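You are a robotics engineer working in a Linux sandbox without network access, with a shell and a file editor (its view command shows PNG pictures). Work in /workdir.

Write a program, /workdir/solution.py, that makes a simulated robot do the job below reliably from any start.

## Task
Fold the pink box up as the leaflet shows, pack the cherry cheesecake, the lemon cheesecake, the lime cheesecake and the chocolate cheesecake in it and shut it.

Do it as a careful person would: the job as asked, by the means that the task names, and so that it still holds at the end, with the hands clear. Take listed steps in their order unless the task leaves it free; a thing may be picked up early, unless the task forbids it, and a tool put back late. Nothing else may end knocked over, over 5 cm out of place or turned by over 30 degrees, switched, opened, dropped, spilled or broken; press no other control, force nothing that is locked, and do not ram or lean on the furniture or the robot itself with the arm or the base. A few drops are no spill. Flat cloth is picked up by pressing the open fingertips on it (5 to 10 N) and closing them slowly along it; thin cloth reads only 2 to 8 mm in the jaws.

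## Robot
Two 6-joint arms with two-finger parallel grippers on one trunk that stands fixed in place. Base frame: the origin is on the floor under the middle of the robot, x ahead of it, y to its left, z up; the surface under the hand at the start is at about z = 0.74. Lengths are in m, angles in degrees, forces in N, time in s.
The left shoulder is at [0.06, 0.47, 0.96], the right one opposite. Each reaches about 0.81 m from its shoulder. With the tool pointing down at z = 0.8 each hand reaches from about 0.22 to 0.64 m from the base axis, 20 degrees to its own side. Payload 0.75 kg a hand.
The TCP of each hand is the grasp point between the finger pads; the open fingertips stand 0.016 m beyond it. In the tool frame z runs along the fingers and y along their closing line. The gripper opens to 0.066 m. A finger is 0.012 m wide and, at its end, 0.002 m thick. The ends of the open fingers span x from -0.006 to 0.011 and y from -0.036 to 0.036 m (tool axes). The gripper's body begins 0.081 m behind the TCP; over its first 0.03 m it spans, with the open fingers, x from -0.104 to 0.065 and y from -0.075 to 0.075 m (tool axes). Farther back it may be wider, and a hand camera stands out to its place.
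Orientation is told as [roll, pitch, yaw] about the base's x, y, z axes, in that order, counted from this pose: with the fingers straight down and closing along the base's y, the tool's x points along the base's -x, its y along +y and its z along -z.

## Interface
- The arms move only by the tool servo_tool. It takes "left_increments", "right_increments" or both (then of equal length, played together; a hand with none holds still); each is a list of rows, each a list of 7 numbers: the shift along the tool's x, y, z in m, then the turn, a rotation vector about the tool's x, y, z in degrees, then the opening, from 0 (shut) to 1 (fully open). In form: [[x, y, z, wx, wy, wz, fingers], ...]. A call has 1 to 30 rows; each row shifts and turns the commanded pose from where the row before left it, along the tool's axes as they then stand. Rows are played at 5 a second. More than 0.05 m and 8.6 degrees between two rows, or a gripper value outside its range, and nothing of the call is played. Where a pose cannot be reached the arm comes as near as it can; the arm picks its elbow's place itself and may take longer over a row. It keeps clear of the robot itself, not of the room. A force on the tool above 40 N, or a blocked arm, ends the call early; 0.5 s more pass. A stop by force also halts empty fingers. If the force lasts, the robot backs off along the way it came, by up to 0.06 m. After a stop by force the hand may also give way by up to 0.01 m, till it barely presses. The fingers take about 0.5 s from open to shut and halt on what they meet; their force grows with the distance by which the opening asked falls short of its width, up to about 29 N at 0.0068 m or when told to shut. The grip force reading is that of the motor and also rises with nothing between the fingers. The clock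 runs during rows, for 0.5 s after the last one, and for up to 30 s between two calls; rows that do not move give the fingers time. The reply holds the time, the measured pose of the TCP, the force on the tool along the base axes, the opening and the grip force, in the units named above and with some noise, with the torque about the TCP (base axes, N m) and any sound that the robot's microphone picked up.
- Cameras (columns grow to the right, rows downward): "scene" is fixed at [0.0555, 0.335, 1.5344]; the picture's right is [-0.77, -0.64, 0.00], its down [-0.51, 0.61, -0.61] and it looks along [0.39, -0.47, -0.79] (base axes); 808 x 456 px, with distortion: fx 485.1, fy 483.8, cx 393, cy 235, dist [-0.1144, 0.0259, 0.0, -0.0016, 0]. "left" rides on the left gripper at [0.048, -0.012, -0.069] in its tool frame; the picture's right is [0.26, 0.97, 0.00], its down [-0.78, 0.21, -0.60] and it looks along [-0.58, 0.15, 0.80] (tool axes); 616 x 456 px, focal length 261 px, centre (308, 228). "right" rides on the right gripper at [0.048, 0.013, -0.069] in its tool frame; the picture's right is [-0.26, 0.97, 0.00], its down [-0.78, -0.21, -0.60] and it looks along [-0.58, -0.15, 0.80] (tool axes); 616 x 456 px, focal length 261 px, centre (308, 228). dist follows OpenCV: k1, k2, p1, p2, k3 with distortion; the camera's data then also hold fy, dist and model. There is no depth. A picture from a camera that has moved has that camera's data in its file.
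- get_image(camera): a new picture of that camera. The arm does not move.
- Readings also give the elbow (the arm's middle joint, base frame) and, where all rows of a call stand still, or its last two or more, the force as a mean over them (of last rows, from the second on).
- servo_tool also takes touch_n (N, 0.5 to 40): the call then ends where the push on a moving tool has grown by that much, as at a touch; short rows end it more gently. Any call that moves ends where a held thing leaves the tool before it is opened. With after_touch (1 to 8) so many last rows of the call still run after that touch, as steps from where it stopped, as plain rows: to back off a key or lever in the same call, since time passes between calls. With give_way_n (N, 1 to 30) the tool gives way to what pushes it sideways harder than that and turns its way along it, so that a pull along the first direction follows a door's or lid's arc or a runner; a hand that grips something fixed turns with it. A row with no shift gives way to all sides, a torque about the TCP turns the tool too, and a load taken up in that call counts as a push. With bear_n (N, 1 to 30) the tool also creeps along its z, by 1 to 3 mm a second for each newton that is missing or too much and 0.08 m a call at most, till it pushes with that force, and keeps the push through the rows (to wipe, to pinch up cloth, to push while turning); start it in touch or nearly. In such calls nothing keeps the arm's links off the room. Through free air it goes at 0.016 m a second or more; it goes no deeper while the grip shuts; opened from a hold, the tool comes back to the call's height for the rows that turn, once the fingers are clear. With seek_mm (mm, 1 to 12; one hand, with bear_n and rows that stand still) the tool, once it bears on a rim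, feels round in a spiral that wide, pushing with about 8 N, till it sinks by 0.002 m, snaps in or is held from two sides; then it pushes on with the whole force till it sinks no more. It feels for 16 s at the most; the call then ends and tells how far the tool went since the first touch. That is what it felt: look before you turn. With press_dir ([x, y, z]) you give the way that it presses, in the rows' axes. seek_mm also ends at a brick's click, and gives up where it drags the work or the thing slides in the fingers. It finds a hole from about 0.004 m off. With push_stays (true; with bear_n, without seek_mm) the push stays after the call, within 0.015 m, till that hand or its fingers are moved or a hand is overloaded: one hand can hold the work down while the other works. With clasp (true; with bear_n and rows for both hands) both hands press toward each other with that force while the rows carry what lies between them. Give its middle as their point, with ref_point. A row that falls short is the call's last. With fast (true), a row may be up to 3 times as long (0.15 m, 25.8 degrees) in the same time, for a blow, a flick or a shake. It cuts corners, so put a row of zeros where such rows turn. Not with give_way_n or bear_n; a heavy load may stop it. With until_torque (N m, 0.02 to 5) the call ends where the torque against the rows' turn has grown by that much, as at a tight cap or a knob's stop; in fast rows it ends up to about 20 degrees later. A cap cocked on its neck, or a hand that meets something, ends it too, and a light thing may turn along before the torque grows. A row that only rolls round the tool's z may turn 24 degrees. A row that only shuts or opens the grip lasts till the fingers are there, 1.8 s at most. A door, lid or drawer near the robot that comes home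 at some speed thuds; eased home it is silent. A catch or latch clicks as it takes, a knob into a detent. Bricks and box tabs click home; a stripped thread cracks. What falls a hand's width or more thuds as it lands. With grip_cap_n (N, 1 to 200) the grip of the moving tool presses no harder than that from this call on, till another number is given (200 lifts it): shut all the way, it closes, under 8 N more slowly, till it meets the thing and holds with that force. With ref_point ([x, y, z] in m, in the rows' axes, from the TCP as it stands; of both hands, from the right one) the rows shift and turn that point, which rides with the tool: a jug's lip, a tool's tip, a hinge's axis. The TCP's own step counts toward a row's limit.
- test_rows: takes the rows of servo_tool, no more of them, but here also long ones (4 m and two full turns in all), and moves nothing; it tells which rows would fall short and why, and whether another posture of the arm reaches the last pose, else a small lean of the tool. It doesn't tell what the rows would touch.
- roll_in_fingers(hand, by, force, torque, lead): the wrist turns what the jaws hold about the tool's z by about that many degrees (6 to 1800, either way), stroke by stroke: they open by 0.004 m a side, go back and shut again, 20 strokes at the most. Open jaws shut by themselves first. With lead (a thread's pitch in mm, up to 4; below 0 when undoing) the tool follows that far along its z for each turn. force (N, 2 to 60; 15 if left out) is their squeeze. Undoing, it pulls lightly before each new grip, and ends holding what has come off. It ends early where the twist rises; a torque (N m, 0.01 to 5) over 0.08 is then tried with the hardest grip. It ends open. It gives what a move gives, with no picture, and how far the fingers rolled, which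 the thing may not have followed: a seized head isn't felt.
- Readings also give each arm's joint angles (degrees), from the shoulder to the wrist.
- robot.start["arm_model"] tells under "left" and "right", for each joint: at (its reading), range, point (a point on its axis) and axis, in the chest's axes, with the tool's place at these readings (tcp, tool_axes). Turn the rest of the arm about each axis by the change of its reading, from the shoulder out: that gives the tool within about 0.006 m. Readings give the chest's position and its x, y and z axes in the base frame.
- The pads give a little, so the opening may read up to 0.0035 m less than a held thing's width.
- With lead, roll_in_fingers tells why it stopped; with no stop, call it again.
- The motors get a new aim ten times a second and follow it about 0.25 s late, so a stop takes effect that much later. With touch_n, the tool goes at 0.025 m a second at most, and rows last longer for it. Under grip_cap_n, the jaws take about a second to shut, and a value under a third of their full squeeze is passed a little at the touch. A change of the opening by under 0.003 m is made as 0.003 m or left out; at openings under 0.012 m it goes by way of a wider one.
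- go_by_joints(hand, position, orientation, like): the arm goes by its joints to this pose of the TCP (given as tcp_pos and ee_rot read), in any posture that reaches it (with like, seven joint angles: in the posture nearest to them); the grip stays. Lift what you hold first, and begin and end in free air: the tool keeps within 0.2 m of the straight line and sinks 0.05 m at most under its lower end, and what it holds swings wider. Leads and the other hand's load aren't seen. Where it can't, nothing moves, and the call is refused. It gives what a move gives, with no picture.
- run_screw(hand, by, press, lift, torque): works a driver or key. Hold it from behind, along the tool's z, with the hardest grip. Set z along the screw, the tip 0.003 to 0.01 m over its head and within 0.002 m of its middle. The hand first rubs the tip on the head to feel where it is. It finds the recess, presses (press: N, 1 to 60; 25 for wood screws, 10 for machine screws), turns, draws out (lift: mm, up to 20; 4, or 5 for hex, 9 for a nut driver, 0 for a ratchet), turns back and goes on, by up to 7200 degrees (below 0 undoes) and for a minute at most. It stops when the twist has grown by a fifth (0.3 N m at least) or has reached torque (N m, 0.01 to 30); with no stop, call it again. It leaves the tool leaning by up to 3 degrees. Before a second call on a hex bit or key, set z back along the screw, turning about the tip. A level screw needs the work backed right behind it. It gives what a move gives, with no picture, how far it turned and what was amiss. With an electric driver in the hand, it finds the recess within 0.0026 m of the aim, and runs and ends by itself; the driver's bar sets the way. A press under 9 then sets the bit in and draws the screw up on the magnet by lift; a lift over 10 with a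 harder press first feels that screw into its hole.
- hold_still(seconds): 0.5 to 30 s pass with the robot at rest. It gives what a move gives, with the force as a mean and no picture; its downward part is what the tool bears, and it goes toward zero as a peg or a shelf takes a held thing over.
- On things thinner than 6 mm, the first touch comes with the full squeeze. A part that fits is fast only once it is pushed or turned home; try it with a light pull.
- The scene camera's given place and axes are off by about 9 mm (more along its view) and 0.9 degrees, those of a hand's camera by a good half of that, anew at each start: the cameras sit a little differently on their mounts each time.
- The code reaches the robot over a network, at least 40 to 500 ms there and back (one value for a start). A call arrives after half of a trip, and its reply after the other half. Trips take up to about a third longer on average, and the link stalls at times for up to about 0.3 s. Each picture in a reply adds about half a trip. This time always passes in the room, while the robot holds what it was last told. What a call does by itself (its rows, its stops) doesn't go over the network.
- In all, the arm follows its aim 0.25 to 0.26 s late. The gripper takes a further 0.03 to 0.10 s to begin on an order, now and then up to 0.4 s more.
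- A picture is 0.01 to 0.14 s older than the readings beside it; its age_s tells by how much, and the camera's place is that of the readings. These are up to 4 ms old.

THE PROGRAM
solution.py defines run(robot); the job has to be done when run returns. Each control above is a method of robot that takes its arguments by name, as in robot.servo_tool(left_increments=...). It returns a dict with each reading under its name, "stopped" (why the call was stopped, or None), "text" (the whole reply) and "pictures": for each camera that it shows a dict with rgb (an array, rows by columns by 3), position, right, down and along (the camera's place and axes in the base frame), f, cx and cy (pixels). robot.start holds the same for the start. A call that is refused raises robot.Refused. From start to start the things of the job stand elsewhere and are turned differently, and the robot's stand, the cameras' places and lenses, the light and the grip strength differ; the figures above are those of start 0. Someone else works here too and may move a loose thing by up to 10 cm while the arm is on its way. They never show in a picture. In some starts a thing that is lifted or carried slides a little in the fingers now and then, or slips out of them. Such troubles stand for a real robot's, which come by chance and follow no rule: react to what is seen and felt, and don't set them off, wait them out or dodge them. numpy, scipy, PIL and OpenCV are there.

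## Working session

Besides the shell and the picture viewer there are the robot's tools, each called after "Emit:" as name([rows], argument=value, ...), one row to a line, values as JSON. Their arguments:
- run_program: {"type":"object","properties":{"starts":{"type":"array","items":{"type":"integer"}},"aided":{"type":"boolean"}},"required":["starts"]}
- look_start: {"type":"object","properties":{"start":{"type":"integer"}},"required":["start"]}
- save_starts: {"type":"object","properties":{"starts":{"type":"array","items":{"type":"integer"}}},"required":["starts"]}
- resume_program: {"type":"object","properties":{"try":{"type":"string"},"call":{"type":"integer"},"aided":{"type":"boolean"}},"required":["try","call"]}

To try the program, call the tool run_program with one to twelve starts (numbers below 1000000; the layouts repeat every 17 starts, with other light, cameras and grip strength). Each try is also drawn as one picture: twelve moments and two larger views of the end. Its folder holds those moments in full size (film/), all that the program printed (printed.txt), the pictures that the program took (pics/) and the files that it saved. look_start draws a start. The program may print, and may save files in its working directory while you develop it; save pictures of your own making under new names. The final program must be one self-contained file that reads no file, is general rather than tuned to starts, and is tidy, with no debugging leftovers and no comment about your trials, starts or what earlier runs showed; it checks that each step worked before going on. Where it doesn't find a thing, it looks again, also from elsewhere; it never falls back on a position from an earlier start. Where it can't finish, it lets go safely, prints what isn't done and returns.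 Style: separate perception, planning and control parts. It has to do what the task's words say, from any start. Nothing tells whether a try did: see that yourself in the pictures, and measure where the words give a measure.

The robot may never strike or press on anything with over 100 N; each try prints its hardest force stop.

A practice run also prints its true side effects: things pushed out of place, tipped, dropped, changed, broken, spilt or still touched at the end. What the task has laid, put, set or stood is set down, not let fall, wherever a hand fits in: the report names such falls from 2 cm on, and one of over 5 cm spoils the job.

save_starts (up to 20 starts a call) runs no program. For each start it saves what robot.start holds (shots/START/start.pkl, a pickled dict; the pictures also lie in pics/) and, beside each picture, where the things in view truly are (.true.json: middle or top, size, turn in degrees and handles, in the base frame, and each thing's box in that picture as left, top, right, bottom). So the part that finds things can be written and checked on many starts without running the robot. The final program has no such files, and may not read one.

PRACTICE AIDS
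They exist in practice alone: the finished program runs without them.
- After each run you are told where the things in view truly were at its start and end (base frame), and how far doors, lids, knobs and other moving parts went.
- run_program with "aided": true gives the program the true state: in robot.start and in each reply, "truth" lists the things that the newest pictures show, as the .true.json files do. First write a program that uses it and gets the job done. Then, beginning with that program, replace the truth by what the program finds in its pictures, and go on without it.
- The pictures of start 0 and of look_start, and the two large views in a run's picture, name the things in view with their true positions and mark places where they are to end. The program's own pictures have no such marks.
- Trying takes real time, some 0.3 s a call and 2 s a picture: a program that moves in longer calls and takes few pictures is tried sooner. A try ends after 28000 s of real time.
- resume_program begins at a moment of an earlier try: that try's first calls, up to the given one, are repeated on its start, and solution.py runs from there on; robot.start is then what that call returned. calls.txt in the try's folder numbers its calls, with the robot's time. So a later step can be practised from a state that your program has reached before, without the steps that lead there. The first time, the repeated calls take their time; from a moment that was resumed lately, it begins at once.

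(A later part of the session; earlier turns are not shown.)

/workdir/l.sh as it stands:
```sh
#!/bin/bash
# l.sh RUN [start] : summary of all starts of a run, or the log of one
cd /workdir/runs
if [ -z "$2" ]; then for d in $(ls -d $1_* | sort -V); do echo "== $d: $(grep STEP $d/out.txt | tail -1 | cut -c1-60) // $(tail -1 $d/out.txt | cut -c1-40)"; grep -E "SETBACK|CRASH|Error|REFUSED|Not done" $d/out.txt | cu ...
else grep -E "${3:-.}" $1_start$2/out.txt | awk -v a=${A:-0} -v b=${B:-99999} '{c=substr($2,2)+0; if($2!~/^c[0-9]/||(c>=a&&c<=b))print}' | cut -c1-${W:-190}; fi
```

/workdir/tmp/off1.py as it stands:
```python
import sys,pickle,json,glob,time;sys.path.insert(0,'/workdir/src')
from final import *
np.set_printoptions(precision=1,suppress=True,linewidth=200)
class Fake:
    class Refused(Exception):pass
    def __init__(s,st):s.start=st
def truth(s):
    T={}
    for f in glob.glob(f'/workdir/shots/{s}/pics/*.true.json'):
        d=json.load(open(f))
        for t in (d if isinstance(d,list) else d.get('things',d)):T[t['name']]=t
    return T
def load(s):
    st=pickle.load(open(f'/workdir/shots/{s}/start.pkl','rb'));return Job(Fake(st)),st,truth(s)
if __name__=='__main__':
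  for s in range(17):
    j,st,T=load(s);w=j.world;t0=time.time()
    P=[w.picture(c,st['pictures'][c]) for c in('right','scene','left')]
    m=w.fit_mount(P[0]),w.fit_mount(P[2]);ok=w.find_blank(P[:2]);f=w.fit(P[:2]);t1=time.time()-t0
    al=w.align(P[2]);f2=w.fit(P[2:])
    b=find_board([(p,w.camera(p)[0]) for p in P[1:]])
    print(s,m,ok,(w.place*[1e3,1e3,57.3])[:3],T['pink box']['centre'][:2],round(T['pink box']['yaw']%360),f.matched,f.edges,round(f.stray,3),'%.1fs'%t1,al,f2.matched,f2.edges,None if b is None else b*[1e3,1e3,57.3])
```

```bash
cd /workdir; ./l.sh 049; for s in 12 5 4 10; do echo == $s; W=150 ./l.sh 049 $s 'roll_front|raise_front.inspect|heard|crease_up.inspect' | tail -22; done
```

```text
== 049_start0:  543 c207 STEP roll the inner wall over the ears 06:35:39 cp //  706 c259 END 06:40:30 cpu 38
 576 c216 SETBACK roll the inner wall over the ears : stopped in row 12 (left hand): the held thing left the tool; the commanded pose is now the measured one @ roll_front:2189 draw_in:2202 m
 638 c237 SETBACK roll the inner wall over the ears : stopped in row 8 (left hand): the force on the tool passed its limit at 42 N (the readings are from after the stop); the commanded pose 
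 706 c259 SETBACK roll the inner wall over the ears : the double wall is not between the fingers @ roll_front:2189 lock:2215
== 049_start4:  437 c194 STEP roll the inner wall over the ears 06:33:06 cp //  624 c264 END 06:38:45 cpu 38
 497 c215 SETBACK roll the inner wall over the ears : the tabs did not click @ roll_front:2189 lock:2226
 568 c244 SETBACK roll the inner wall over the ears : the double wall is not between the fingers @ roll_front:2189 lock:2215
 624 c264 SETBACK roll the inner wall over the ears : the double wall is not between the fingers @ roll_front:2189 lock:2215
== 049_start5:  492 c213 STEP roll the inner wall over the ears 06:34:28 cp //  687 c287 END 06:40:19 cpu 41
 560 c238 SETBACK roll the inner wall over the ears : the tabs did not click @ roll_front:2189 lock:2226
 636 c270 SETBACK roll the inner wall over the ears : the double wall is not between the fingers @ roll_front:2189 lock:2215
 687 c287 SETBACK roll the inner wall over the ears : there is no room to draw the box within reach @ roll_front:2189 draw_in:2200
== 049_start10:  515 c230 STEP roll the inner wall over the ears 06:35:19 cp //  677 c292 END 06:40:11 cpu 53
 542 c239 SETBACK roll the inner wall over the ears : stopped in row 7 (left hand): the held thing left the tool; the commanded pose is now the measured one @ roll_front:2188 release:1924 mo
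 619 c272 SETBACK roll the inner wall over the ears : the double wall is not between the fingers @ roll_front:2189 lock:2215
 677 c292 SETBACK roll the inner wall over the ears : the double wall is not between the fingers @ roll_front:2189 lock:2215
== 049_start12:  600 c250 STEP raise the back wall 06:37:58 cpu 34 //  629 c267 END 06:38:46 cpu 35
 619 c263 SETBACK raise the back wall : stopped in row 3 (right hand): the arm was blocked; the commanded pose is now the measured one @ raise_back:2244 move:1726 check:1659
 624 c265 SETBACK in recover: stopped in row 8 (right hand): the arm was blocked (forearm on something outside); the commanded pose is now the measured one @ recover:1937 let_go:1932 move:17
 629 c267 SETBACK in recover: stopped in row 8 (right hand): the arm was blocked (forearm on something outside); the commanded pose is now the measured one @ recover:1937 let_go:1932 move:17
== 049_start15:   22 c12 STEP raise the left side 06:21:33 cpu 8 //  505 c206 END 06:34:40 cpu 27
 248 c108 SETBACK raise the left side : the panel does not stay up @ raise_side:2113 crease_up:2110
 438 c175 SETBACK raise the left side : stopped in row 2 (right hand): the force on the tool passed its limit at 40 N (the readings are from after the stop); the commanded pose is now the me
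 505 c206 SETBACK raise the left side : stopped in row 2 (right hand): the force on the tool passed its limit at 40 N (the readings are from after the stop); the commanded pose is now the me
== 12
 533 c228   see roll_front.glance l ok 77/82 s0.000 c1441 0.2s E[367 -193 183] sR84 sL83 bR89 bL87 fR88 fL88 F39 I28 | T[365 -190 183]
 535 c229     m roll_front.approach l tip [0 -163 54] err [0 -0 -0] F [2 -5 2] w49.9 sq0
 542 c230     m roll_front l tip [1 -66 47] err [1 1 2] F [2 -4 5] w56.4 sq1
 544 c231     m roll_front l tip [-1 -121 70] err [-1 -2 -0] F [-3 5 -2] w55.9 sq0
 548 c232     m roll_front l tip [-1 -79 41] err [-1 -2 0] F [1 -4 5] w53.4 sq1
 551 c233     m roll_front l tip [-1 -71 25] err [-1 -2 2] F [5 -13 12] w23.2 sq5
 554 c234     m roll_front.release r tip [-0 5 88] err [0 1 -1] F [1 1 -3] w49.9 sq0
 558 c235     m roll_front.draw_in l tip [-0 -149 26] err [-0 0 4] F [0 -1 -2] w16.3 sq7
 560 c236     m roll_front.lock l tip [-2 -75 25] err [-2 1 5] F [3 -8 4] w12.9 sq22
 561 c237     m roll_front.lock l tip [-2 -73 25] err [-2 2 5] F [3 -8 4] w13.1 sq11
 568 c238     m roll_front.lock.travel r tip [-55 -22 102] err [0 1 -2] F [-2 -1 1] w0.0 sq18
 570 c239     m roll_front.lock.approach r tip [-60 -85 75] err [-5 4 8] F [6 14 12] w0.0 sq18
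 572 c240     m roll_front.lock.approach r tip [-59 -86 70] err [-4 3 2] F [3 10 8] w0.0 sq18
 574 c241     m roll_front.lock.approach r tip [-58 -87 66] err [-3 3 -1] F [4 9 8] w0.0 sq18
 576 c242     m roll_front.lock.approach r tip [-58 -87 66] err [-3 2 -1] F [-1 9 5] w0.0 sq18
 579 c243     m roll_front.lock r tip [-54 -90 59] err [1 -2 5] F [2 1 29] w0.0 sq18
 582 c244   ! roll_front.lock heard: click, click
 582 c244     m roll_front.lock l tip [-3 -78 18] err [-3 -2 -2] F [-0 -4 0] w9.7 sq4
 585 c245     m roll_front.lock r tip [-53 -12 111] err [2 -0 -3] F [-5 -2 -2] w0.0 sq17
 588 c246     m roll_front.lock l tip [2 -74 83] err [2 2 3] F [0 0 -2] w27.8 sq0
 596 c248     m roll_front.travel r tip [-1 300 262] err [-1 -0 2] F [0 -1 -3] w66.0 sq0
 600 c250   see roll_front.inspect l ok 212/214 s0.000 c1534 0.4s E[362 -119 183] sR90 sL91 bR90 bL90 fR90 fL90 F90 T77 I102 | T[361 -116 183]
== 5
 617 c263     m roll_front l tip [3 -55 78] err [3 12 33] F [4 -4 19] w54.2 sq0
 620 c264     m roll_front l tip [0 -120 68] err [0 -0 -2] F [-3 5 -2] w56.0 sq0
 623 c265     m roll_front l tip [1 -79 37] err [1 -2 -4] F [2 -4 4] w53.3 sq1
 626 c266     m roll_front l tip [-1 -74 29] err [-1 -5 5] F [8 -24 20] w40.1 sq28
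 629 c267     m roll_front.release r tip [-3 7 91] err [-3 1 1] F [0 0 -4] w49.9 sq0
 632 c268     m roll_front.draw_in l tip [-1 -136 47] err [-1 13 25] F [-2 9 5] w40.1 sq28
 634 c269     m roll_front.lock l tip [0 -69 31] err [0 7 11] F [3 -4 5] w41.2 sq32
 636 c270     m roll_front.lock l tip [1 -72 26] err [1 4 6] F [-0 0 3] w41.9 sq12
 636 c270 SETBACK roll the inner wall over the ears : the double wall is not between the fingers @ roll_front:2189 lock:2215
 659 c276     m roll_front.pin.travel r tip [3 3 69] err [3 -2 -1] F [-1 -0 2] w65.9 sq0
 659 c277   see roll_front.pin.glance r ok 130/145 s0.002 c8830 0.2s E[346 -126 184] sR82 sL81 bR90 bL90 fR89 fL87 F57 T52 I126 | T[346 -124 184] OFF 
 661 c278     m roll_front.pin.approach r tip [0 6 13] err [0 1 -1] F [-1 -1 2] w49.9 sq0
 663 c279     m roll_front.pin r tip [0 6 4] err [0 1 -0] F [-0 2 21] w49.9 sq0
 666 c280     m roll_front.travel l tip [1 -195 71] err [1 -0 1] F [-0 0 1] w50.0 sq0
 666 c281   see roll_front.glance l ok 43/45 s0.000 c1336 0.2s E[346 -125 184] sR82 sL81 bR90 bL90 fR89 fL87 F54 T53 I124 | T[346 -124 184] OFF T15 I7
 668 c282     m roll_front.approach l tip [-0 -164 53] err [-0 -1 -2] F [3 -4 2] w50.0 sq0
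 675 c283     m roll_front l tip [1 -53 78] err [1 14 33] F [4 -4 21] w53.8 sq0
 678 c284     m roll_front l tip [1 -119 68] err [1 1 -2] F [-2 4 -2] w56.0 sq0
 681 c285     m roll_front l tip [3 -79 35] err [3 -2 -6] F [2 -4 3] w54.9 sq0
 684 c286     m roll_front l tip [2 -73 22] err [2 -4 -1] F [6 -15 14] w38.3 sq27
 687 c287     m roll_front.release r tip [-2 8 90] err [-2 1 1] F [-1 1 -3] w49.9 sq0
 687 c287 SETBACK roll the inner wall over the ears : there is no room to draw the box within reach @ roll_front:2189 draw_in:2200
== 4
 559 c240     m roll_front l tip [-0 -68 36] err [-0 2 13] F [11 -25 23] w36.4 sq20
 561 c241     m roll_front.release r tip [0 7 87] err [0 1 -2] F [-0 0 -3] w50.1 sq0
 564 c242     m roll_front.draw_in l tip [0 -118 43] err [0 15 21] F [0 1 11] w30.3 sq19
 566 c243     m roll_front.lock l tip [0 -61 43] err [0 15 23] F [3 -2 13] w29.9 sq19
 568 c244     m roll_front.lock l tip [0 -61 43] err [0 15 23] F [3 -2 13] w30.2 sq12
 568 c244 SETBACK roll the inner wall over the ears : the double wall is not between the fingers @ roll_front:2189 lock:2215
 590 c250     m roll_front.pin.travel r tip [0 4 69] err [0 -1 -0] F [-1 0 2] w66.0 sq0
 590 c251   see roll_front.pin.glance r ok 103/120 s0.001 c9556 0.1s E[362 -118 183] sR87 sL81 bR90 bL88 fR90 fL88 F69 T47 I120 | T[364 -118 184] OFF 
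 593 c252     m roll_front.pin.approach r tip [-1 4 14] err [-1 -1 1] F [-0 -0 2] w50.1 sq0
 595 c253     m roll_front.pin r tip [0 6 4] err [0 0 -0] F [1 1 20] w49.5 sq0
 598 c254     m roll_front.travel l tip [-0 -194 70] err [-0 1 0] F [-1 1 1] w50.1 sq0
 598 c255   see roll_front.glance l ok 28/38 s0.000 c1308 0.2s E[361 -118 183] sR87 sL81 bR90 bL88 fR90 fL88 F69 T47 I120 | T[364 -117 184] OFF T36 I7
 600 c256     m roll_front.approach l tip [-1 -162 55] err [-1 1 1] F [3 -4 2] w50.1 sq0
 607 c257     m roll_front l tip [0 -52 77] err [0 14 32] F [6 -6 21] w53.0 sq0
 609 c258     m roll_front l tip [1 -120 68] err [1 0 -2] F [-3 5 -4] w56.0 sq0
 613 c259     m roll_front l tip [1 -78 37] err [1 -1 -4] F [2 -4 4] w53.2 sq1
 615 c260     m roll_front l tip [-1 -71 25] err [-1 -1 2] F [5 -11 15] w41.7 sq21
 618 c261     m roll_front.release r tip [1 7 87] err [1 1 -3] F [1 0 -4] w50.1 sq0
 620 c262     m roll_front.draw_in l tip [-1 -87 27] err [-1 6 5] F [4 -6 3] w40.6 sq18
 622 c263     m roll_front.lock l tip [-1 -72 24] err [-1 4 4] F [3 -6 3] w40.8 sq19
 624 c264     m roll_front.lock l tip [-0 -74 21] err [-0 2 1] F [4 -7 2] w41.2 sq10
 624 c264 SETBACK roll the inner wall over the ears : the double wall is not between the fingers @ roll_front:2189 lock:2215
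== 10
 610 c268     m roll_front l tip [-0 -54 66] err [-0 16 42] F [7 -11 26] w51.8 sq30
 612 c269     m roll_front.release r tip [-0 7 90] err [-1 2 1] F [-0 1 -4] w49.9 sq0
 615 c270     m roll_front.draw_in l tip [-1 -106 58] err [-1 19 36] F [4 -2 15] w49.3 sq30
 617 c271     m roll_front.lock l tip [-1 -58 56] err [-1 18 36] F [4 -2 16] w49.0 sq29
 619 c272     m roll_front.lock l tip [-1 -60 56] err [-1 16 36] F [4 -3 18] w49.9 sq11
 619 c272 SETBACK roll the inner wall over the ears : the double wall is not between the fingers @ roll_front:2189 lock:2215
 642 c278     m roll_front.pin.travel r tip [2 5 68] err [2 -0 -2] F [-1 -0 2] w65.9 sq0
 642 c279   see roll_front.pin.glance r ok 113/145 s0.003 c9815 0.1s E[361 -147 181] sR75 sL75 bR90 bL88 fR89 fL86 F42 T47 I33 | T[361 -143 182] OFF F
 644 c280     m roll_front.pin.approach r tip [-1 6 13] err [-1 1 -0] F [-2 -0 2] w49.9 sq0
 646 c281     m roll_front.pin r tip [-0 6 5] err [-0 1 0] F [0 1 21] w49.6 sq0
 650 c282     m roll_front.travel l tip [-1 -194 72] err [-1 2 2] F [3 -2 2] w49.9 sq0
 650 c283   see roll_front.glance l ok 46/47 s0.000 c1448 0.2s E[362 -148 181] sR75 sL75 bR90 bL88 fR89 fL86 F50 T39 I36 | T[361 -142 182] OFF T34
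 652 c284     m roll_front.approach l tip [1 -162 56] err [1 1 1] F [2 -5 1] w49.9 sq0
 659 c285     m roll_front l tip [1 -52 76] err [1 15 31] F [4 -3 19] w54.1 sq0
 662 c286     m roll_front l tip [0 -120 68] err [0 -1 -2] F [-4 6 -4] w56.0 sq0
 665 c287     m roll_front l tip [-1 -65 71] err [-1 12 30] F [7 -8 21] w52.8 sq0
 668 c288     m roll_front l tip [-1 -53 64] err [-1 16 41] F [9 -10 27] w49.0 sq28
 670 c289     m roll_front.release r tip [-1 4 92] err [-1 -0 2] F [-2 -2 -2] w49.9 sq0
 673 c290     m roll_front.draw_in l tip [-1 -74 57] err [-1 19 35] F [4 -2 17] w47.7 sq32
 675 c291     m roll_front.lock l tip [-1 -57 56] err [-1 18 36] F [3 -2 17] w47.7 sq31
 677 c292     m roll_front.lock l tip [-1 -58 55] err [-1 17 35] F [3 -0 19] w48.6 sq10
 677 c292 SETBACK roll the inner wall over the ears : the double wall is not between the fingers @ roll_front:2189 lock:2215
```

```bash
cd /workdir; sed -n 141,186p src/job.py | cut -c1-260; ls runs/047* runs/048* -d; cat runs/049_start12/printed.txt | head -5
```

```text
    def raise_front(s):
        rig=s.rig;h='left';w=s.w;k=lambda y,z,**o:s.jaw_key(box,y,z,32,56,-1,**o);box=w.box
        s.travel(h,k(-195,50),110);p=rig.look(h);print('fingers',w.fit_fingers(p),w.fit_box([p],(40,30,20,12,8,5,3,2.5)));snap(rig,p,'left');box=w.box
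        rig.move(left=k(-190,6),step=0.015,free=True);rig.settle(h,0.002)
        rig.move(left=[k(-165,5,force=(1,0)),k(-130,7,force=(2,0)),k(-104,26,force=(3,1)),k(-85,40,force=(3,0))],step=0.007);s.peek('up')
        rig.move(left=[k(-100,36),k(-125,42),k(-165,80),k(-210,75)],step=0.012);s.peek('off')
        w.expect('front',42,6)
    def roll_front(s):
        rig=s.rig;h='left';w=s.w;box=w.box
        def k(y,z,tilt,ww,force=(0,0),less=0):
            for tilt in range(tilt,48,2):
                key=s.jaw_key(box,y,z,tilt,ww,1,force=force,ask=ww-less)
                if rig.reaches(h,[key.T]):break
            return key
        rig.move(left=[k(-160,70,45,50),k(-145,72,45,50)],step=0.012,free=True)
        rig.move(left=[k(-108,87,45,50,(1,0)),k(-72,90,45,50,(2,-1)),k(-50,78,45,56,(2,-2)),k(-47,65,45,56,(1,-3))],step=0.007,rest=10);s.peek('peck')
        rig.move(left=[k(-52,78,45,56),k(-75,90,45,56),k(-100,90,45,56)],step=0.01);s.peek('back')
        rig.move(left=[k(-80,84,45,54,(1,-1)),k(-62,73,45,54,(1,-2)),k(-58,60,45,54,(0,-3))],step=0.006);s.peek('level')
        rig.move(left=[k(-58,49,40,46,(0,-5)),k(-59,40,36,40,(0,-6))],step=0.004);s.peek('-35')
        rig.move(left=[k(-58,35,32,32,(0,-6),2),k(-58,30,30,26,(0,-6),3)],step=0.004);s.peek('146')
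    def wall_key(s,box,z,tilt,width,x=0,y=-75.75,rows=0,force=(0,0)):
        T=box@grip_pose(np.array([x,y,z])/1000,(0,sind(tilt),-cosd(tilt)),(0,-cosd(tilt),-sind(tilt)));return Key(T,width/1000,box[:3,:3]@[0,*force],rows=rows)
    def draw_in(s):
        rig=s.rig;h='left';w=s.w;box=w.box
        s.let_go('right',90)
        new=box@pose(p=(0,-0.075,0));mid=box@pose(p=(0,-0.04,0))
        rig.move(left=[s.wall_key(mid,27,18,17,y=-72),s.wall_key(new,22,9,14,y=-73)],step=0.008,turn=3,opts=dict(grip_cap_n=200));w.x[BX:BX+2]=new[:2,3];w.nudge(0.004,0.02)
        w.expect('front',90,1);w.expect('top',45,3);w.expect('inner',120,3);w.expect('sideL',87,2);w.expect('sideR',87,2)
    def ridge_key(s,box,y,z,force=(0,0),x=-55,lean=68):
        at=np.array([0.0085,0,-0.01]);return Key(box@grip_pose(np.array([x,y,z])/1000,(0,-sind(lean),-cosd(lean)),(1,0,0),at),0,box[:3,:3]@[0,*force],at)
    def lock(s):
        rig=s.rig;w=s.w;box=w.box;kl=lambda ww,**o:s.wall_key(box,20,6,ww,**o);k=lambda *a:s.ridge_key(box,*a)
        rig.move(left=kl(0,rows=3),rest=3);rig.move(left=kl(0,rows=2),rest=3,opts=dict(grip_cap_n=10));s.peek('sq')
        print(gaps(rig,'right',k(-76,55).T,0),rig.reaches('right',[k(-76,55).T]))
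        s.travel('right',k(-10,100),140)
        rig.move(right=[k(-77,75),k(-77,63)],step=0.012,free=True);rig.settle('right',0.002);rig.text=''
        rig.move(right=[k(-77,55,(0,-5)),k(-76,52,(1,-15)),k(-75,50,(2,-24))],step=0.002,rest=3);s.peek('pressed',h='right')
        for i in range(3):
            if 'click' in rig.text:break
            rig.move(left=kl(0,rows=3),rest=3,opts=dict(grip_cap_n=3));s.peek('light',h='right')
            if 'click' in rig.text:break
            rig.move(left=kl(0,rows=3),rest=3,opts=dict(grip_cap_n=200))
        rig.move(right=[k(-74,56),k(-70,75),k(0,110)],step=0.012);s.peek('right off')
        for n,v in dict(front=90,top=83,inner=97,sideL=89,sideR=89,fearL=90,fearR=90).items():w.expect(n,v,0.5)
    def chain_key(s,box,back,lid,off=0):
        F=frames(angles(back=back,lid=lid))[0][IDX['lid']];tip=apply(F,(0,0.292,-off/1000))
runs/047_start12
runs/047_start14
runs/047_start4
runs/047_start5
runs/048_start0
runs/048_start12
runs/048_start4
runs/048_start5
```

```bash
cd /workdir/runs; for d in 047* 048* 049* 050* 051*; do echo "$d: $(grep -E 'see (raise_front.crease_up.inspect|raise_front.inspect)' $d/out.txt 2>/dev/null | head -3 | sed -E 's/.*fL[0-9]+//' | tr '\n' ';')"; done; W=170 ./../l.sh 051 0 'raise_front|crease_up|pinch' | tail -32
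```

```text
047_start12: 
047_start14: 
047_start4: 
047_start5: 
048_start0: 
048_start12:  I8 | T[365 -192 184] OFF bR90; I21 | T[365 -200 184] OFF I25 bR89; F50 I13 | T[365 -200 184] OFF bR89 F39 I25;
048_start4: 
048_start5: 
049_start0:  I9 | T[363 -196 184] OFF T5 I4; I6 | T[370 -226 185] OFF T4; I25 | T[369 -192 185] OFF I12 T14;
049_start10:  I3 | T[326 -254 199] OFF T4; I8 | T[324 -250 198] OFF T8 I0; I25 | T[324 -245 197] OFF I1 T21;
049_start12:  I3 | T[359 -204 182]; I7 | T[358 -228 183]; I27 | T[364 -190 183] OFF bL89;
049_start15: 
049_start4:  I6 | T[361 -212 182]; I24 | T[361 -220 183]; F38 I25 | T[370 -195 183];
049_start5:  I8 | T[320 -241 190]; I26 | T[320 -233 191]; F40 I27 | T[320 -233 191];
050_start4: 
051_start0:  I5 | T[364 -190 184] OFF T4 I1; T15 I3; F42 I22 | T[364 -201 184] OFF bL89 T18 I4;
051_start10: 
051_start12: 
051_start15: 
051_start2: 
051_start4:  I5 | T[345 -216 175]; I18 | T[374 -214 186]; F38 I24 | T[368 -194 184] OFF T4 I20;
051_start5: 
051_start8: 
 499 c216     m pinch.stand.approach r tip [2 -152 6] err [2 2 -2] F [2 2 2] w65.8 sq0
 500 c217     m pinch.stand.approach r tip [1 -154 8] err [1 -1 -0] F [-1 -2 -1] w65.8 sq0
 501 c218     m pinch.stand.approach r tip [-0 -153 8] err [-0 0 -0] F [0 -1 -2] w65.8 sq0
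 503 c219     m crease_up.pinch.stand r tip [-2 -154 2] err [-2 -0 1] F [3 7 12] w64.8 sq0
 505 c220     m crease_up.pinch.stand r tip [-2 -154 2] err [0 0 -0] F [4 8 25] w64.8 sq0
 507 c221     m crease_up.pinch.lift_edge r tip [-1 -155 2] err [1 -4 -1] F [-4 -10 13] w55.4 sq8
 511 c222     m crease_up.pinch.lift_edge r tip [-1 -146 16] err [0 1 -3] F [-4 -7 14] w49.3 sq9
 513 c223     m crease_up.pinch.lift_edge r tip [1 -148 9] err [3 2 -3] F [5 5 18] w49.5 sq10
 516 c224     m crease_up.pinch.unpinch r tip [0 -156 74] err [2 -2 5] F [0 1 -2] w66.0 sq0
 521 c226   see raise_front.crease_up.inspect r ok 177/183 s0.000 c2439 0.3s E[359 -189 183] sR87 sL88 bR90 bL90 fR89 fL86 I5 | T[364 -190 184] OFF T4 I1
 527 c227     m crease_up.pinch.travel r tip [-1 -155 31] err [-1 -2 -1] F [4 6 1] w66.0 sq0
 527 c228   see crease_up.pinch.glance r ok 75/79 s0.000 c6290 0.2s E[359 -190 183] sR87 sL88 bR90 bL90 fR89 fL86 I5 | T[364 -190 184] OFF I1 T4
 529 c229     m pinch.stand.approach r tip [-0 -153 9] err [-0 0 -0] F [-0 -1 2] w66.0 sq0
 531 c230     m crease_up.pinch.stand r tip [1 -151 3] err [1 2 0] F [2 3 13] w66.0 sq0
 533 c231     m crease_up.pinch.stand r tip [1 -152 3] err [-0 -0 -0] F [-1 1 26] w66.0 sq0
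 536 c232     m crease_up.pinch.lift_edge r tip [1 -150 3] err [0 -1 0] F [-5 -8 18] w62.9 sq6
 540 c233     m crease_up.pinch.lift_edge r tip [-1 -138 23] err [-2 -1 -3] F [-3 -6 16] w49.5 sq8
 543 c234     m crease_up.pinch.lift_edge r tip [2 -146 14] err [1 0 -2] F [3 3 17] w49.6 sq8
 546 c235     m crease_up.pinch.unpinch r tip [1 -151 69] err [0 0 0] F [0 0 -3] w66.0 sq0
 551 c237   see raise_front.crease_up.inspect r ok 148/187 s0.000 c2507 0.3s E[357 -197 183] sR87 sL88 bR90 bL90 fR88 fL85 I20 | T[364 -201 184] OFF fR83 fL80 T15 I3
 558 c238     m raise_front.pin.travel r tip [-2 3 69] err [-2 -2 -1] F [-4 -2 -1] w66.0 sq0
 558 c239   see raise_front.pin.glance r ok 175/187 s0.001 c7949 0.2s E[359 -202 183] sR86 sL87 bR91 bL90 fR84 fL84 I19 | T[364 -201 184] OFF fL80 T15 I3
 561 c240     m raise_front.pin.approach r tip [-1 4 15] err [-1 -1 2] F [-1 -0 3] w50.0 sq0
 563 c241     m raise_front.pin.approach r tip [-1 5 14] err [-1 0 0] F [-0 -0 2] w50.0 sq0
 565 c242     m raise_front.pin r tip [-0 5 5] err [-0 -0 0] F [3 1 22] w49.5 sq0
 569 c243     m raise_front.travel l tip [2 -172 64] err [2 -1 -1] F [3 -4 1] w55.9 sq0
 569 c244   see raise_front.glance l ok 87/114 s0.000 c4726 0.1s E[360 -202 183] sR86 sL87 bR91 bL89 fR84 fL84 I19 | T[364 -201 184] OFF I3 T15 fL80
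 572 c245     m raise_front.approach l tip [2 -166 21] err [2 0 0] F [2 -4 2] w55.9 sq0
 573 c246     m raise_front.approach l tip [1 -165 21] err [1 1 -0] F [2 -3 2] w55.9 sq0
 579 c247     m raise_front l tip [-3 -64 50] err [-3 -2 -5] F [3 -12 -0] w56.6 sq2
 583 c248     m raise_front l tip [-1 -188 86] err [-1 -2 -4] F [-4 6 -2] w55.9 sq0
 587 c250   see raise_front.inspect l ok 186/230 s0.017 c1842 0.5s E[361 -201 183] sR85 sL84 bR89 bL93 fR89 fL88 F42 I22 | T[364 -201 184] OFF bL89 T18 I4
```

```bash
cd /workdir; A=250 W=150 ./l.sh 051 0; grep -l "'top'\|wall top" runs/0[23]*/printed.txt | head -20
```

```text
 587 c250   see raise_front.inspect l ok 186/230 s0.017 c1842 0.5s E[361 -201 183] sR85 sL84 bR89 bL93 fR89 fL88 F42 I22 | T[364 -201 184] OFF bL89 T1
 587 c250 STEP roll the inner wall over the ears 07:15:38 cpu 33
 593 c251     m roll_front.travel l tip [0 -197 66] err [0 -2 -4] F [-3 4 -4] w50.0 sq0
 593 c252   see roll_front.glance l ok 86/92 s0.000 c1667 0.2s E[359 -200 183] sR85 sL84 bR90 bL93 fR89 fL88 F41 I24 | T[364 -201 184] OFF I4 bL89 T18
 596 c253     m roll_front.approach l tip [-1 -163 53] err [-1 -0 -1] F [3 -3 2] w50.0 sq0
 602 c254     m roll_front l tip [1 -63 48] err [1 3 3] F [2 -4 6] w56.4 sq2
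 602 c255       probe sR84 sL83 bR91 bL89 fR95 fL96 F91 T52 I15
 606 c256     m roll_front l tip [-1 -119 67] err [-1 0 -3] F [-4 5 -2] w55.8 sq0
 606 c257       probe sR84 sL83 bR91 bL89 fR89 fL86 F62 T30 I5
 610 c258     m roll_front l tip [0 -74 45] err [0 3 4] F [2 -3 7] w53.6 sq2
 610 c259       probe sR84 sL84 bR91 bL89 fR94 fL95 F90 T55 I12
 614 c260     m roll_front l tip [-2 -70 27] err [-2 -1 4] F [7 -19 16] w24.1 sq7
 614 c261       probe sR92 sL90 bR91 bL89 fR91 fL90 F90 T98 I47
 616 c262   ! roll_front.release.play stopped in row 1 (left hand): the held thing left the tool; the commanded pose is now the measured one
 621 c265     m roll_front.release r tip [-1 8 89] err [-1 1 -0] F [-0 -0 -3] w50.0 sq0
 621 c266       probe sR92 sL90 bR91 bL89 fR90 fL90 F89 T98 I60
 621 c266   station ['lock'] [355 -116 183] 22 0.1s
 626 c267     m roll_front.draw_in l tip [-1 -155 28] err [-1 2 6] F [-4 9 0] w17.2 sq13
 626 c268       probe sR92 sL90 bR91 bL89 fR90 fL90 F89 T97 I61
 629 c269     m roll_front.lock l tip [-1 -72 29] err [-1 3 9] F [2 -7 7] w16.7 sq29
 629 c270       probe sR92 sL90 bR91 bL89 fR90 fL90 F89 T97 I62
 629 c270 SETBACK roll the inner wall over the ears : the double wall is not between the fingers @ roll_front:2239 lock:2264
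 629 c270 PRINT roll the inner wall over the ears: the double wall is not between the fingers
 629 c270 EXIT
 629 c270 END 07:17:02 cpu 34
```

```bash
cd /workdir; sed -n 61,93p src/job.py | cut -c1-240; grep -h -E "top|inner" runs/02[3-9]*/printed.txt runs/03[0-3]*/printed.txt | cut -c1-170 | head -40
```

```text
    def pinch(s,c,target,held=0,press=22):
        """one pinch of a panel's edge, rolled inward as far as the hold allows"""
        rig=s.rig;h='right';arm=rig.arms[h]
        def start():
            f=max(0,c.deg(s.w));r=-2.8 if f<c.flat else max(-1,(f-40)*0.45);return f,r,min(c.inset,(62-c.width(0,f,r))/cosd(r))
        f0,r0,d=start();s.travel(h,c.key(s.w.box,d,r0,66,c.L*sind(f0)+25));s.see(h,c.name)
        f0,r0,d=start();B=s.stand(c,d,r0,66,press);depth=c.corners(d,f0,r0)[1][1]
        def key(f,r,press=press,**k):return c.key(B,d,r,c.width(d,f,r),0,press,**k)
        if f0-r0<22:
            rig.move(right=key(f0,r0,ask=0,rows=4,brace=2),rest=3,opts=dict(grip_cap_n=11 if f0<c.flat else 8));plan=[(f0,r0)]
            for f in np.arange(f0+5,(c.first if f0<c.flat else target)+.1,5):
                if plan[-1][1]<min(44,c.tilt-1):plan.append((f,c.roll(d,f,depth)))
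            rig.move(right=[key(f,r,ask=0,brace=3) for f,r in plan[1:]]);f,r=plan[-1];show(rig,h,f'{f:.0f} {r:.0f} w {c.width(d,f,r):.1f}');rig.look(h);print(truth(rig))
            rest=c.rest(f);back=[p for p in plan[::-2] if p[0]>rest];rig.move(right=[key(f,r,16,ask=0,brace=2) for f,r in back])
        else:
            plan=[];last=66
            for f in np.arange(f0,target+.1,1.):
                r=np.interp(f,(f0,min(target,c.tilt+90)),(r0,min(c.tilt,target-50)));w=c.width(d,f,r)
                if w<last-3.3:plan.append((f,r));last=w
            if target-plan[-1][0]>3:plan.append((target,r))
            rig.move(right=[key(f,r,ask=c.width(d,f,r)-(1 if f<r+85 else 2+(f-r-85)/8),brace=2) for f,r in plan],turn=4,opts=dict(grip_cap_n=200));f,r=plan[-1];show(rig,h,f'{f:.0f} {r:.0f} w {c.width(d,f,r):.1f}');rig.look(h);print(truth(ri
            if held:rig.take(rig.robot.hold_still(seconds=held))
            rest=c.rest(f,held);back=[p for p in plan[::-2][1:] if p[0]>rest] or plan[:1];rig.move(right=[key(f,r,14) for f,r in back])
        f,r=back[-1];w=c.width(d,f,r);r2=max(0,min(r,rest-60));w2=min(66,c.width(d,rest,r2)+12)
        w=min(66,max(w,arm.width*1000)+4);w2=max(w,w2)
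        rig.move(right=[c.key(B,d,r,w,0,6,rows=2),c.key(B,d,r,w,4),c.key(B,d,r2,w2,9,rows=3),c.key(B,d,r2,w2,65)],step=0.015,opts=dict(grip_cap_n=200))
        s.w.expect(c.name,rest,8);s.w.nudge(0.008,0.03)
    def survey(s,at=(0,60,170)):
        s.travel('right',Key(B(s.rig,at,(0,0,-1),(1,0,0)),OPEN));s.see('right','survey',(30,20,12,8,5,3,2.5))
    def fold(s,c,target,held,least):
        for i in range(5):
            if c.deg(s.w)>least:break
            s.pinch(c,target,held);s.survey((0,c.hinge[1]+60,170))
```

```bash
cd /workdir; diff tmp/parts_049/p5_job.py src/parts/p5_job.py | sed -n 1,150p | grep -v "^---" | cut -c1-140 | sed -n 20,125p; diff tmp/parts_049/p3_planning.py src/parts/p3_planning.py | sed -n 1,50p | cut -c1-140
```

```text
<     def pinch(self, crease, target, held):
<         """Pinch a panel's edge once, and fold it as far towards a target as the hold allows."""
>     def pinch(self, crease, target):
>         """Pinch a panel's edge once; returns how far towards a target the hold let it be folded."""
281a274,276
>         low = fold - roll < 22
>         stages = crease.lifting(inset, fold, roll) if low else crease.bending(inset, fold, roll, target)
>         world.expect(8, **{name: crease.rest(stages[-1][0])})
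283,286c278
<             if fold - roll < 22:
<                 self.lift_edge(crease, inset, crease.lifting(inset, fold, roll), box)
<             else:
<                 self.bend_panel(crease, inset, crease.bending(inset, fold, roll, target), held, box)
>             (self.lift_edge if low else self.bend_panel)(crease, inset, stages, box)
290a283
>         return stages[-1][0]
295d287
<         self.world.expect(8, **{crease.hinges[0]: rest})
299a292
>         rig.arms['right'].holding = True
300a294
>         rig.arms['right'].holding = False
304,308c298,300
<     def bend_panel(self, crease, inset, stages, held, box):
<         """Close the jaws over a panel, hold it there and ease it back."""
<         rig, rest = self.rig, crease.rest(stages[-1][0], held)
<         self.world.expect(8, **{crease.hinges[0]: rest})
<         keys = []
>     def bend_panel(self, crease, inset, stages, box):
>         """Close the jaws over a panel and ease it back."""
>         rig, rest, keys = self.rig, crease.rest(stages[-1][0]), []
311,313c303,304
<             keys.append(key.jaws(key.width - (1 if over < 0 else 2 + over / 8)))
<         rig.move(box, turn=4, grip=Rig.FULL_GRIP, right=keys)
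<         rig.wait(max(held, 0.5))
>             keys.append(key.jaws(key.width - np.clip(1 + over / 10, 1, 1.5)))
>         rig.move(box, turn=4, rest=6, grip=Rig.FULL_GRIP, right=keys)
329,332c320,324
<     def crease_up(self, name, stages, view, target, held, wanted, least):
<         """Pinch a panel until it stays at the wanted angle, or at last at the least that will do."""
<         crease, full_pinches = CREASES[name], 0
<         for _ in range(7):
>     def crease_up(self, name, stages, view, aim, enough, least):
>         """Pinch a panel until it stays at an angle that is enough, or at last at the least one."""
>         crease, reached = CREASES[name], 0
>         target = 12 + aim / SET
>         for pinches in range(8):
334c326
<             if angle > (wanted if full_pinches < 2 else least):
>             if angle > (enough if pinches < 6 else least):
336c328,329
<             full_pinches += angle > 22
>             if reached == target:
>                 target += min(8, (aim - angle) / SET)
338c331
<             self.pinch(crease, target, held)
>             reached = self.pinch(crease, target)
342,343c335,342
<     def raise_side(self, name):
<         self.crease_up(name, [name], ABOVE_BASE, 143, 20, 76, 68)
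>     def raise_sides(self):
>         """Raise the far side first, unless the box has to be turned for it by the near one."""
>         planner, names = self.planner, ['side_l', 'side_r']
>         if self.world.angle('side_l') < 5 and not planner.suits('side_l') and planner.station(
>                 ['side_l'], planner.places_near('side_l', turning=False), 0.002)[1] < 0.002:
>             names.reverse()
>         for name in names:
>             self.crease_up(name, [name], ABOVE_BASE, 88.5, 86, 82)
354c353
<         self.grip_card('right')
>         rig.grasp('right', 'the card', (0.8, 6))
384c383
<         self.crease_up('inner', ('front', 'roll'), ABOVE_FRONT, 70, 0, 16, 14)
>         self.crease_up('inner', ('front', 'roll'), ABOVE_FRONT, 25, 16, 14)
408a408
>             rig.clicks = 0
441c441
<         clicks, shut = rig.clicks, replace(on_wall(20, 0), rows=3)
>         shut, eased = (replace(on_wall(20, width), rows=3) for width in (0, 13))
443d442
<         rig.move(box, rest=3, grip=10, left=shut)
446,454c445,454
<         rig.travel('right', on_ridge(-10, 100), box)
<         rig.approach('right', [on_ridge(-77, 75), on_ridge(-77, 63)], box)
<         rig.move(box, step=2, rest=5, right=[on_ridge(-77, 55, (0, -5)), on_ridge(-76, 52, (1, -15)),
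<                                              on_ridge(-75, 50, (2, -24))])
<         for grip in (3, Rig.FULL_GRIP) * 3:
<             if rig.clicks == clicks:
<                 rig.move(box, rest=5, grip=grip, left=shut)
<         rig.move(box, step=12, right=[on_ridge(-74, 56), on_ridge(-70, 75), on_ridge(0, 110)])
<         if rig.clicks == clicks:
>         if not rig.clicks:
>             rig.move(box, rest=2, left=eased)
>             rig.travel('right', on_ridge(-10, 100), box)
>             rig.move(box, step=14, right=[on_ridge(-77, 75), on_ridge(-77, 63)])
>             for force in (10, 17, 24, 24):
>                 if not rig.clicks:
>                     rig.move(box, step=2, rest=2, left=eased, right=on_ridge(-76, 53, (1, -force)))
>                     rig.move(box, rest=4, left=shut)
>             rig.move(box, step=12, right=[on_ridge(-74, 56), on_ridge(-70, 75), on_ridge(0, 110)])
>         if not rig.clicks:
473,478c473,478
<         rig.travel('right', behind(345, 110), box)
<         rig.move(box, free=True, right=behind(345, 30))
<         rig.move(box, left=[wall.on(tipped(angle)) for angle in (3, 6, 9)])
<         rig.move(box, step=12, right=behind(288, 22))
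99a100
>     MOST_ROLL, BENDING_ROLL = 44, 32
101c102
<     def __init__(self, hinges, hinge, outward, length, sign, most_roll, inset, first, lip=0):
---
>     def __init__(self, hinges, hinge, outward, length, sign, inset, first, lip=0):
104c105
<         self.most_roll, self.inset, self.first = most_roll, inset, first
---
>         self.inset, self.first = inset, first
106,107c107,108
<     def rest(self, fold, held=0):
<         return rest_angle(fold - 10 * (len(self.hinges) - 1), held)
---
>     def rest(self, fold):
>         return rest_angle(fold - 10 * (len(self.hinges) - 1), 1)
125c126
<         roll = -2.8 if fold < self.FLAT else max(-1, 0.45 * (fold - 40))
---
>         roll = -2.8 if fold < self.FLAT else np.clip(0.45 * (fold - 40), -1, 5)
139c140
<         rolls = np.arange(-2, self.most_roll + 0.1, 0.5)
---
>         rolls = np.arange(-2, self.MOST_ROLL + 4.1, 0.5)
142c143
<         while stages[-1][1] < min(44, self.most_roll - 1) \
---
>         while stages[-1][1] < self.MOST_ROLL \
150,155c151,159
<         """Stages (fold, roll) in which the closing finger slides over the panel and bends it."""
<         stages, last = [], OPEN
<         for angle in np.arange(fold, target + 0.1):
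<             rolled = np.interp(angle, (fold, self.most_roll + 90), (roll, self.most_roll))
<             if self.width(inset, angle, rolled) < last - 3.3:
<                 stages.append((angle, rolled))
---
>         """Stages (fold, roll) in which the closing finger slides over the panel and bends it.
> 
>         The panel goes to the target, or as near to it as the standing finger lets it.
>         """
>         stages, last = [], -np.inf
>         for angle in np.arange(min(target, np.interp(inset, (20, 44), (125, 166))), 20, -1):
>             rolled = np.interp(angle, (fold, self.BENDING_ROLL + 90), (roll, self.BENDING_ROLL))
>             if last + 3.3 < self.width(inset, angle, rolled) < OPEN - 3:
>                 stages.insert(0, (angle, rolled))
157,158d160
<         if target - stages[-1][0] > 3:
<             stages.append((target, rolled))
163c165,166
<         return [self.key(inset, roll, OPEN), self.key(self.inset, self.most_roll, 12)]
```

```bash
cd /workdir; for s in 5 8; do W=135 ./l.sh 051 $s 'pinch.stand r|bend_panel|lift_edge|probe|crease_up.inspect|SETB' | sed 's/crease_up.pinch.//; s/raise_sides.//' | head -32; done
```

```text
  55 c28     m stand r tip [-101 -0 1] err [0 -0 -1] F [0 1 9] w65.9 sq0
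  56 c29     m stand r tip [-102 -0 0] err [-1 0 -0] F [5 1 21] w65.3 sq0
  58 c30     m lift_edge r tip [-101 0 0] err [-1 1 -0] F [-13 -4 16] w62.3 sq9
  61 c31     m lift_edge r tip [-98 0 12] err [-0 1 0] F [-11 -4 17] w60.7 sq9
  63 c32     m lift_edge r tip [-92 0 6] err [6 1 -2] F [10 4 19] w48.8 sq2
  68 c35   see crease_up.inspect r ok 190/210 s0.000 c4390 0.3s E[415 -227 187] sL7 | T[417 -224 187]
  76 c41     m stand r tip [-100 -0 1] err [1 -0 -1] F [1 1 10] w66.1 sq0
  78 c42     m stand r tip [-100 -0 1] err [-0 0 -0] F [-0 -1 25] w65.9 sq0
  80 c43     m lift_edge r tip [-99 0 2] err [-1 0 0] F [-10 -4 18] w63.5 sq8
  85 c44     m lift_edge r tip [-85 -1 23] err [0 -1 -0] F [-8 -2 18] w52.7 sq6
  88 c45     m lift_edge r tip [-93 2 13] err [1 2 -1] F [-1 1 15] w51.1 sq6
  94 c48   see crease_up.inspect r ok 193/212 s0.000 c4379 0.3s E[403 -230 187] sL33 | T[402 -227 187]
 104 c55     m stand r tip [-94 -0 2] err [-1 -0 -1] F [4 3 7] w65.3 sq1
 105 c56     m stand r tip [-94 -0 1] err [0 0 -0] F [1 1 22] w65.2 sq0
 110 c57     m bend_panel r tip [-68 -1 8] err [0 -1 -0] F [-8 -4 16] w16.7 sq2
 110 c58       probe sL128
 112 c59     m bend_panel r tip [-75 0 9] err [4 0 -0] F [6 0 17] w38.0 sq0
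 112 c60       probe sL84
 117 c63   see crease_up.inspect r ok 189/197 s0.000 c4190 0.5s E[396 -233 187] sL67 | T[396 -229 187]
 124 c67     m stand r tip [-72 -0 6] err [1 -0 -0] F [-2 -2 10] w65.9 sq0
 126 c68     m stand r tip [-72 -0 5] err [0 0 -0] F [-1 -2 24] w65.5 sq0
 127 c69   ! pinch.bend_panel.play stopped in row 1 (right hand): the force on the tool passed its limit at 40 N (the readings are from
 128 c71     m bend_panel r tip [-71 -1 5] err [-0 0 -0] F [-3 -2 8] w63.2 sq0
 131 c72 SETBACK raise the two sides : stopped in row 1 (right hand): the force on the tool passed its limit at 40 N (the readings are 
 148 c83     m stand r tip [-74 -1 6] err [-1 -1 -0] F [-0 -0 10] w66.1 sq0
 149 c84     m stand r tip [-74 -1 6] err [0 0 -0] F [-1 -1 20] w65.3 sq0
 154 c85     m bend_panel r tip [-51 -1 10] err [-3 0 1] F [-10 -2 17] w18.4 sq7
 154 c86       probe sL143 bL-14 fL-13
 155 c87   ! pinch.bend_panel.play stopped in row 3 (right hand): the force on the tool passed its limit at 40 N (the readings are from
 157 c89     m bend_panel r tip [-53 -0 12] err [-1 0 0] F [0 -0 1] w27.2 sq0
 160 c90 SETBACK raise the two sides : stopped in row 3 (right hand): the force on the tool passed its limit at 40 N (the readings are 
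  50 c26     m stand r tip [-103 0 2] err [-2 0 1] F [5 2 7] w66.0 sq0
  51 c27     m stand r tip [-103 0 1] err [-0 0 -0] F [-4 -1 22] w65.8 sq0
  53 c28     m lift_edge r tip [-102 -0 1] err [-1 -0 -1] F [-4 -1 15] w61.4 sq9
  56 c29     m lift_edge r tip [-100 0 12] err [-1 0 -0] F [-10 -3 18] w59.8 sq9
  57 c30     m lift_edge r tip [-99 -0 8] err [1 -0 -1] F [4 2 16] w59.0 sq11
  63 c33   see crease_up.inspect r ok 178/210 s0.000 c4325 0.3s E[410 -179 196] sL8 | T[409 -178 196]
  72 c40     m stand r tip [-99 -1 2] err [2 -1 -1] F [2 -0 13] w66.0 sq0
  74 c41     m stand r tip [-99 -1 2] err [-0 -0 -0] F [-3 -1 26] w66.0 sq0
  76 c42     m lift_edge r tip [-98 -0 2] err [-2 0 0] F [-13 -3 17] w65.6 sq8
  80 c43     m lift_edge r tip [-87 -1 25] err [-3 -0 2] F [-8 -1 20] w53.0 sq6
  84 c44     m lift_edge r tip [-94 -0 14] err [-1 0 -0] F [-1 1 15] w53.2 sq7
  89 c47   see crease_up.inspect r ok 181/203 s0.000 c4324 0.3s E[399 -182 196] sL35 | T[396 -182 196]
  98 c53     m stand r tip [-90 1 2] err [1 1 -0] F [2 1 9] w65.1 sq0
  99 c54     m stand r tip [-91 1 2] err [-0 0 -0] F [-5 -2 27] w65.1 sq1
 104 c55     m bend_panel r tip [-69 2 9] err [-4 0 -0] F [-8 -3 18] w16.5 sq2
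 104 c56       probe sL126
 106 c57     m bend_panel r tip [-75 1 9] err [1 0 -0] F [8 3 18] w39.4 sq0
 106 c58       probe sL81
 112 c61   see crease_up.inspect r ok 185/200 s0.000 c4089 0.5s E[390 -185 196] sL66 | T[388 -185 197]
 122 c68     m stand r tip [-73 -0 6] err [1 -0 -0] F [-0 1 9] w66.0 sq0
 123 c69     m stand r tip [-73 -0 6] err [0 -0 -0] F [-5 -1 27] w65.8 sq0
 128 c70     m bend_panel r tip [-52 0 10] err [-5 0 2] F [-10 -2 17] w17.8 sq9
 128 c71       probe sL143 bL-14 fL-14
 130 c72     m bend_panel r tip [-59 -0 12] err [2 0 0] F [7 4 18] w44.7 sq0
 130 c73       probe sL92
 136 c76   see crease_up.inspect r ok 179/188 s0.000 c3892 0.4s E[377 -190 198] sL81 | T[374 -191 199]
 164 c94     m stand r tip [-68 3 6] err [2 3 0] F [5 5 11] w65.8 sq0
 165 c95     m stand r tip [-68 3 6] err [0 0 -0] F [-2 -2 28] w65.3 sq0
 171 c96     m bend_panel r tip [-48 4 12] err [-7 0 5] F [-10 -4 20] w15.2 sq9
 171 c97       probe sL145 bL-19 fL-19
 174 c98     m bend_panel r tip [-57 3 9] err [3 0 -0] F [5 3 16] w48.8 sq0
 174 c99       probe sL86 bL-4 fL-4
```

```bash
cd /workdir; cat tmp/rp.py; cat tmp/t3.py; cat tmp/ed.py
```

```text
"""offline replay of looks: load(run,start,call) -> world, pictures, args, kwargs, truth"""
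import sys,glob,json,pickle,time
sys.path.insert(0,'/workdir/src')
from devlog import *
import final as F
def load(run,call):
    d='/workdir/runs/'+run.replace('_','_start')
    w,ps,a,k,tr=pickle.load(open(f'{d}/w{call:04d}.pkl','rb'))
    pics=[]
    for e in ps:
        cam,c,j=e[:3]
        if len(e)>3:data=dict(e[3]);data['rgb']=cv2.imdecode(data['rgb'],1)
        else:
            gi=[int(l.split()[0]) for l in open(d+'/calls.txt') if 'get_image' in l]
            fs=[f for f in sorted(glob.glob(d+'/pics/*.png')) if not f.split('/')[-1].startswith('000')]
            f=fs[gi.index(c)];data=json.load(open(f[:-4]+'.json'));data['rgb']=cv2.imread(f)[...,::-1]
        p=Picture(cam,data);p.joints=j;view=inverse(w.camera(p)[0])
        p.mask_robot([apply(view,x) for h in HANDS for x in w.robot_parts(h)]);pics.append(p)
    return w,pics,a,k,tr
def show(ims,n=3,name='m1'):
    ims=[cv2.resize(i,(616,456)) if i.shape[1]==808 else i for i in ims]
    while len(ims)%n:ims.append(ims[0]*0)
    cv2.imwrite(f'/workdir/tmp/{name}.png',np.vstack([np.hstack(ims[i:i+n]) for i in range(0,len(ims),n)]))
def desc(w,f,tr):
    G['truth']=tr;w2=copy.deepcopy(w);w2.state=f.state
    return f'{"ok " if f.good else "BAD"} {f.matched}/{f.edges} s{f.stray:.3f} c{f.cover:.0f} '+compare(w2)
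from off1 import *
BOARD={2:(415,56,-84),6:(434,82,-78),9:(467,135,-108),10:(407,68,114),12:(500,128,-97)}
def setup(s):
    j,st,T=load(s);w=j.world
    b=BOARD.get(s) or (*np.array(T['cake board']['centre'][:2])*1e3,T['cake board']['yaw'])
    w.board=np.array([b[0]/1e3,b[1]/1e3,np.radians(b[2]+90)])
    w.cakes={f:apply(on_table(w.board),(d/1e3,0,0.0335)) for f,d in zip(FLAVOURS,(-120,-40,40,120))}
    w.state[w.PLACE]=*T['pink box']['centre'][:2],np.radians(T['pink box']['yaw']%360)
    j.rig.arms['left'].joints=np.radians([-40,18,83,0,80,43])*np.sign(j.rig.arms['left'].joints[0]*0+1)*[-1,1,1,1,1,1] if s==12 else j.rig.arms['left'].joints
    return j
if __name__=='__main__':
  for s in eval(sys.argv[1]):
    j=setup(s);w=j.world;P=j.planner;o=[];t0=time.time()
    for names in(['side_l'],['side_r'],['ears','front','roll'],['front','roll'],['roll'],['lock'],['back','wings'],['wings'],['pack']):
        n=names[0];w.state[w.FOLDS:]=STAGES[n].folds
        if P.suits(n) and n!='lock':o.append(n+' ok');continue
        pl=P.places_near(n,n!='side_l')
        if n=='lock':pl=P.places_ahead('lock')
        p,sl=P.station(names,pl);tag=''
        if len(names)>1 and sl<0.002:p,sl=P.station(names[:1],pl);tag='*'
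        if p is None:o.append(n+' NONE');continue
        w.state[w.PLACE]=p;o.append('%s%s(%.0f %.0f %.0f|%.0f)'%(n,tag,*p*[1e3,1e3,57.3],sl*1e3))
    print(s,' '.join(o),'%.0fs'%(time.time()-t0),flush=True)
import sys,glob
def rep(old,new,count=1):
    hits=[f for f in sorted(glob.glob('/workdir/src/parts/p*.py')) if old in open(f).read()]
    assert len(hits)==1,(len(hits),old[:80])
    s=open(hits[0]).read();assert count==0 or s.count(old)==count,(s.count(old),old[:80]);open(hits[0],'w').write(s.replace(old,new))
def repdef(start,end,new):
    """replace from the line that begins with start up to (not including) end"""
    hits=[f for f in sorted(glob.glob('/workdir/src/parts/p*.py')) if start in open(f).read()]
    assert len(hits)==1,(len(hits),start)
    s=open(hits[0]).read();assert s.count(start)==1,start;a=s.index(start);b=s.index(end,a+len(start));open(hits[0],'w').write(s[:a]+new+s[b:])
```

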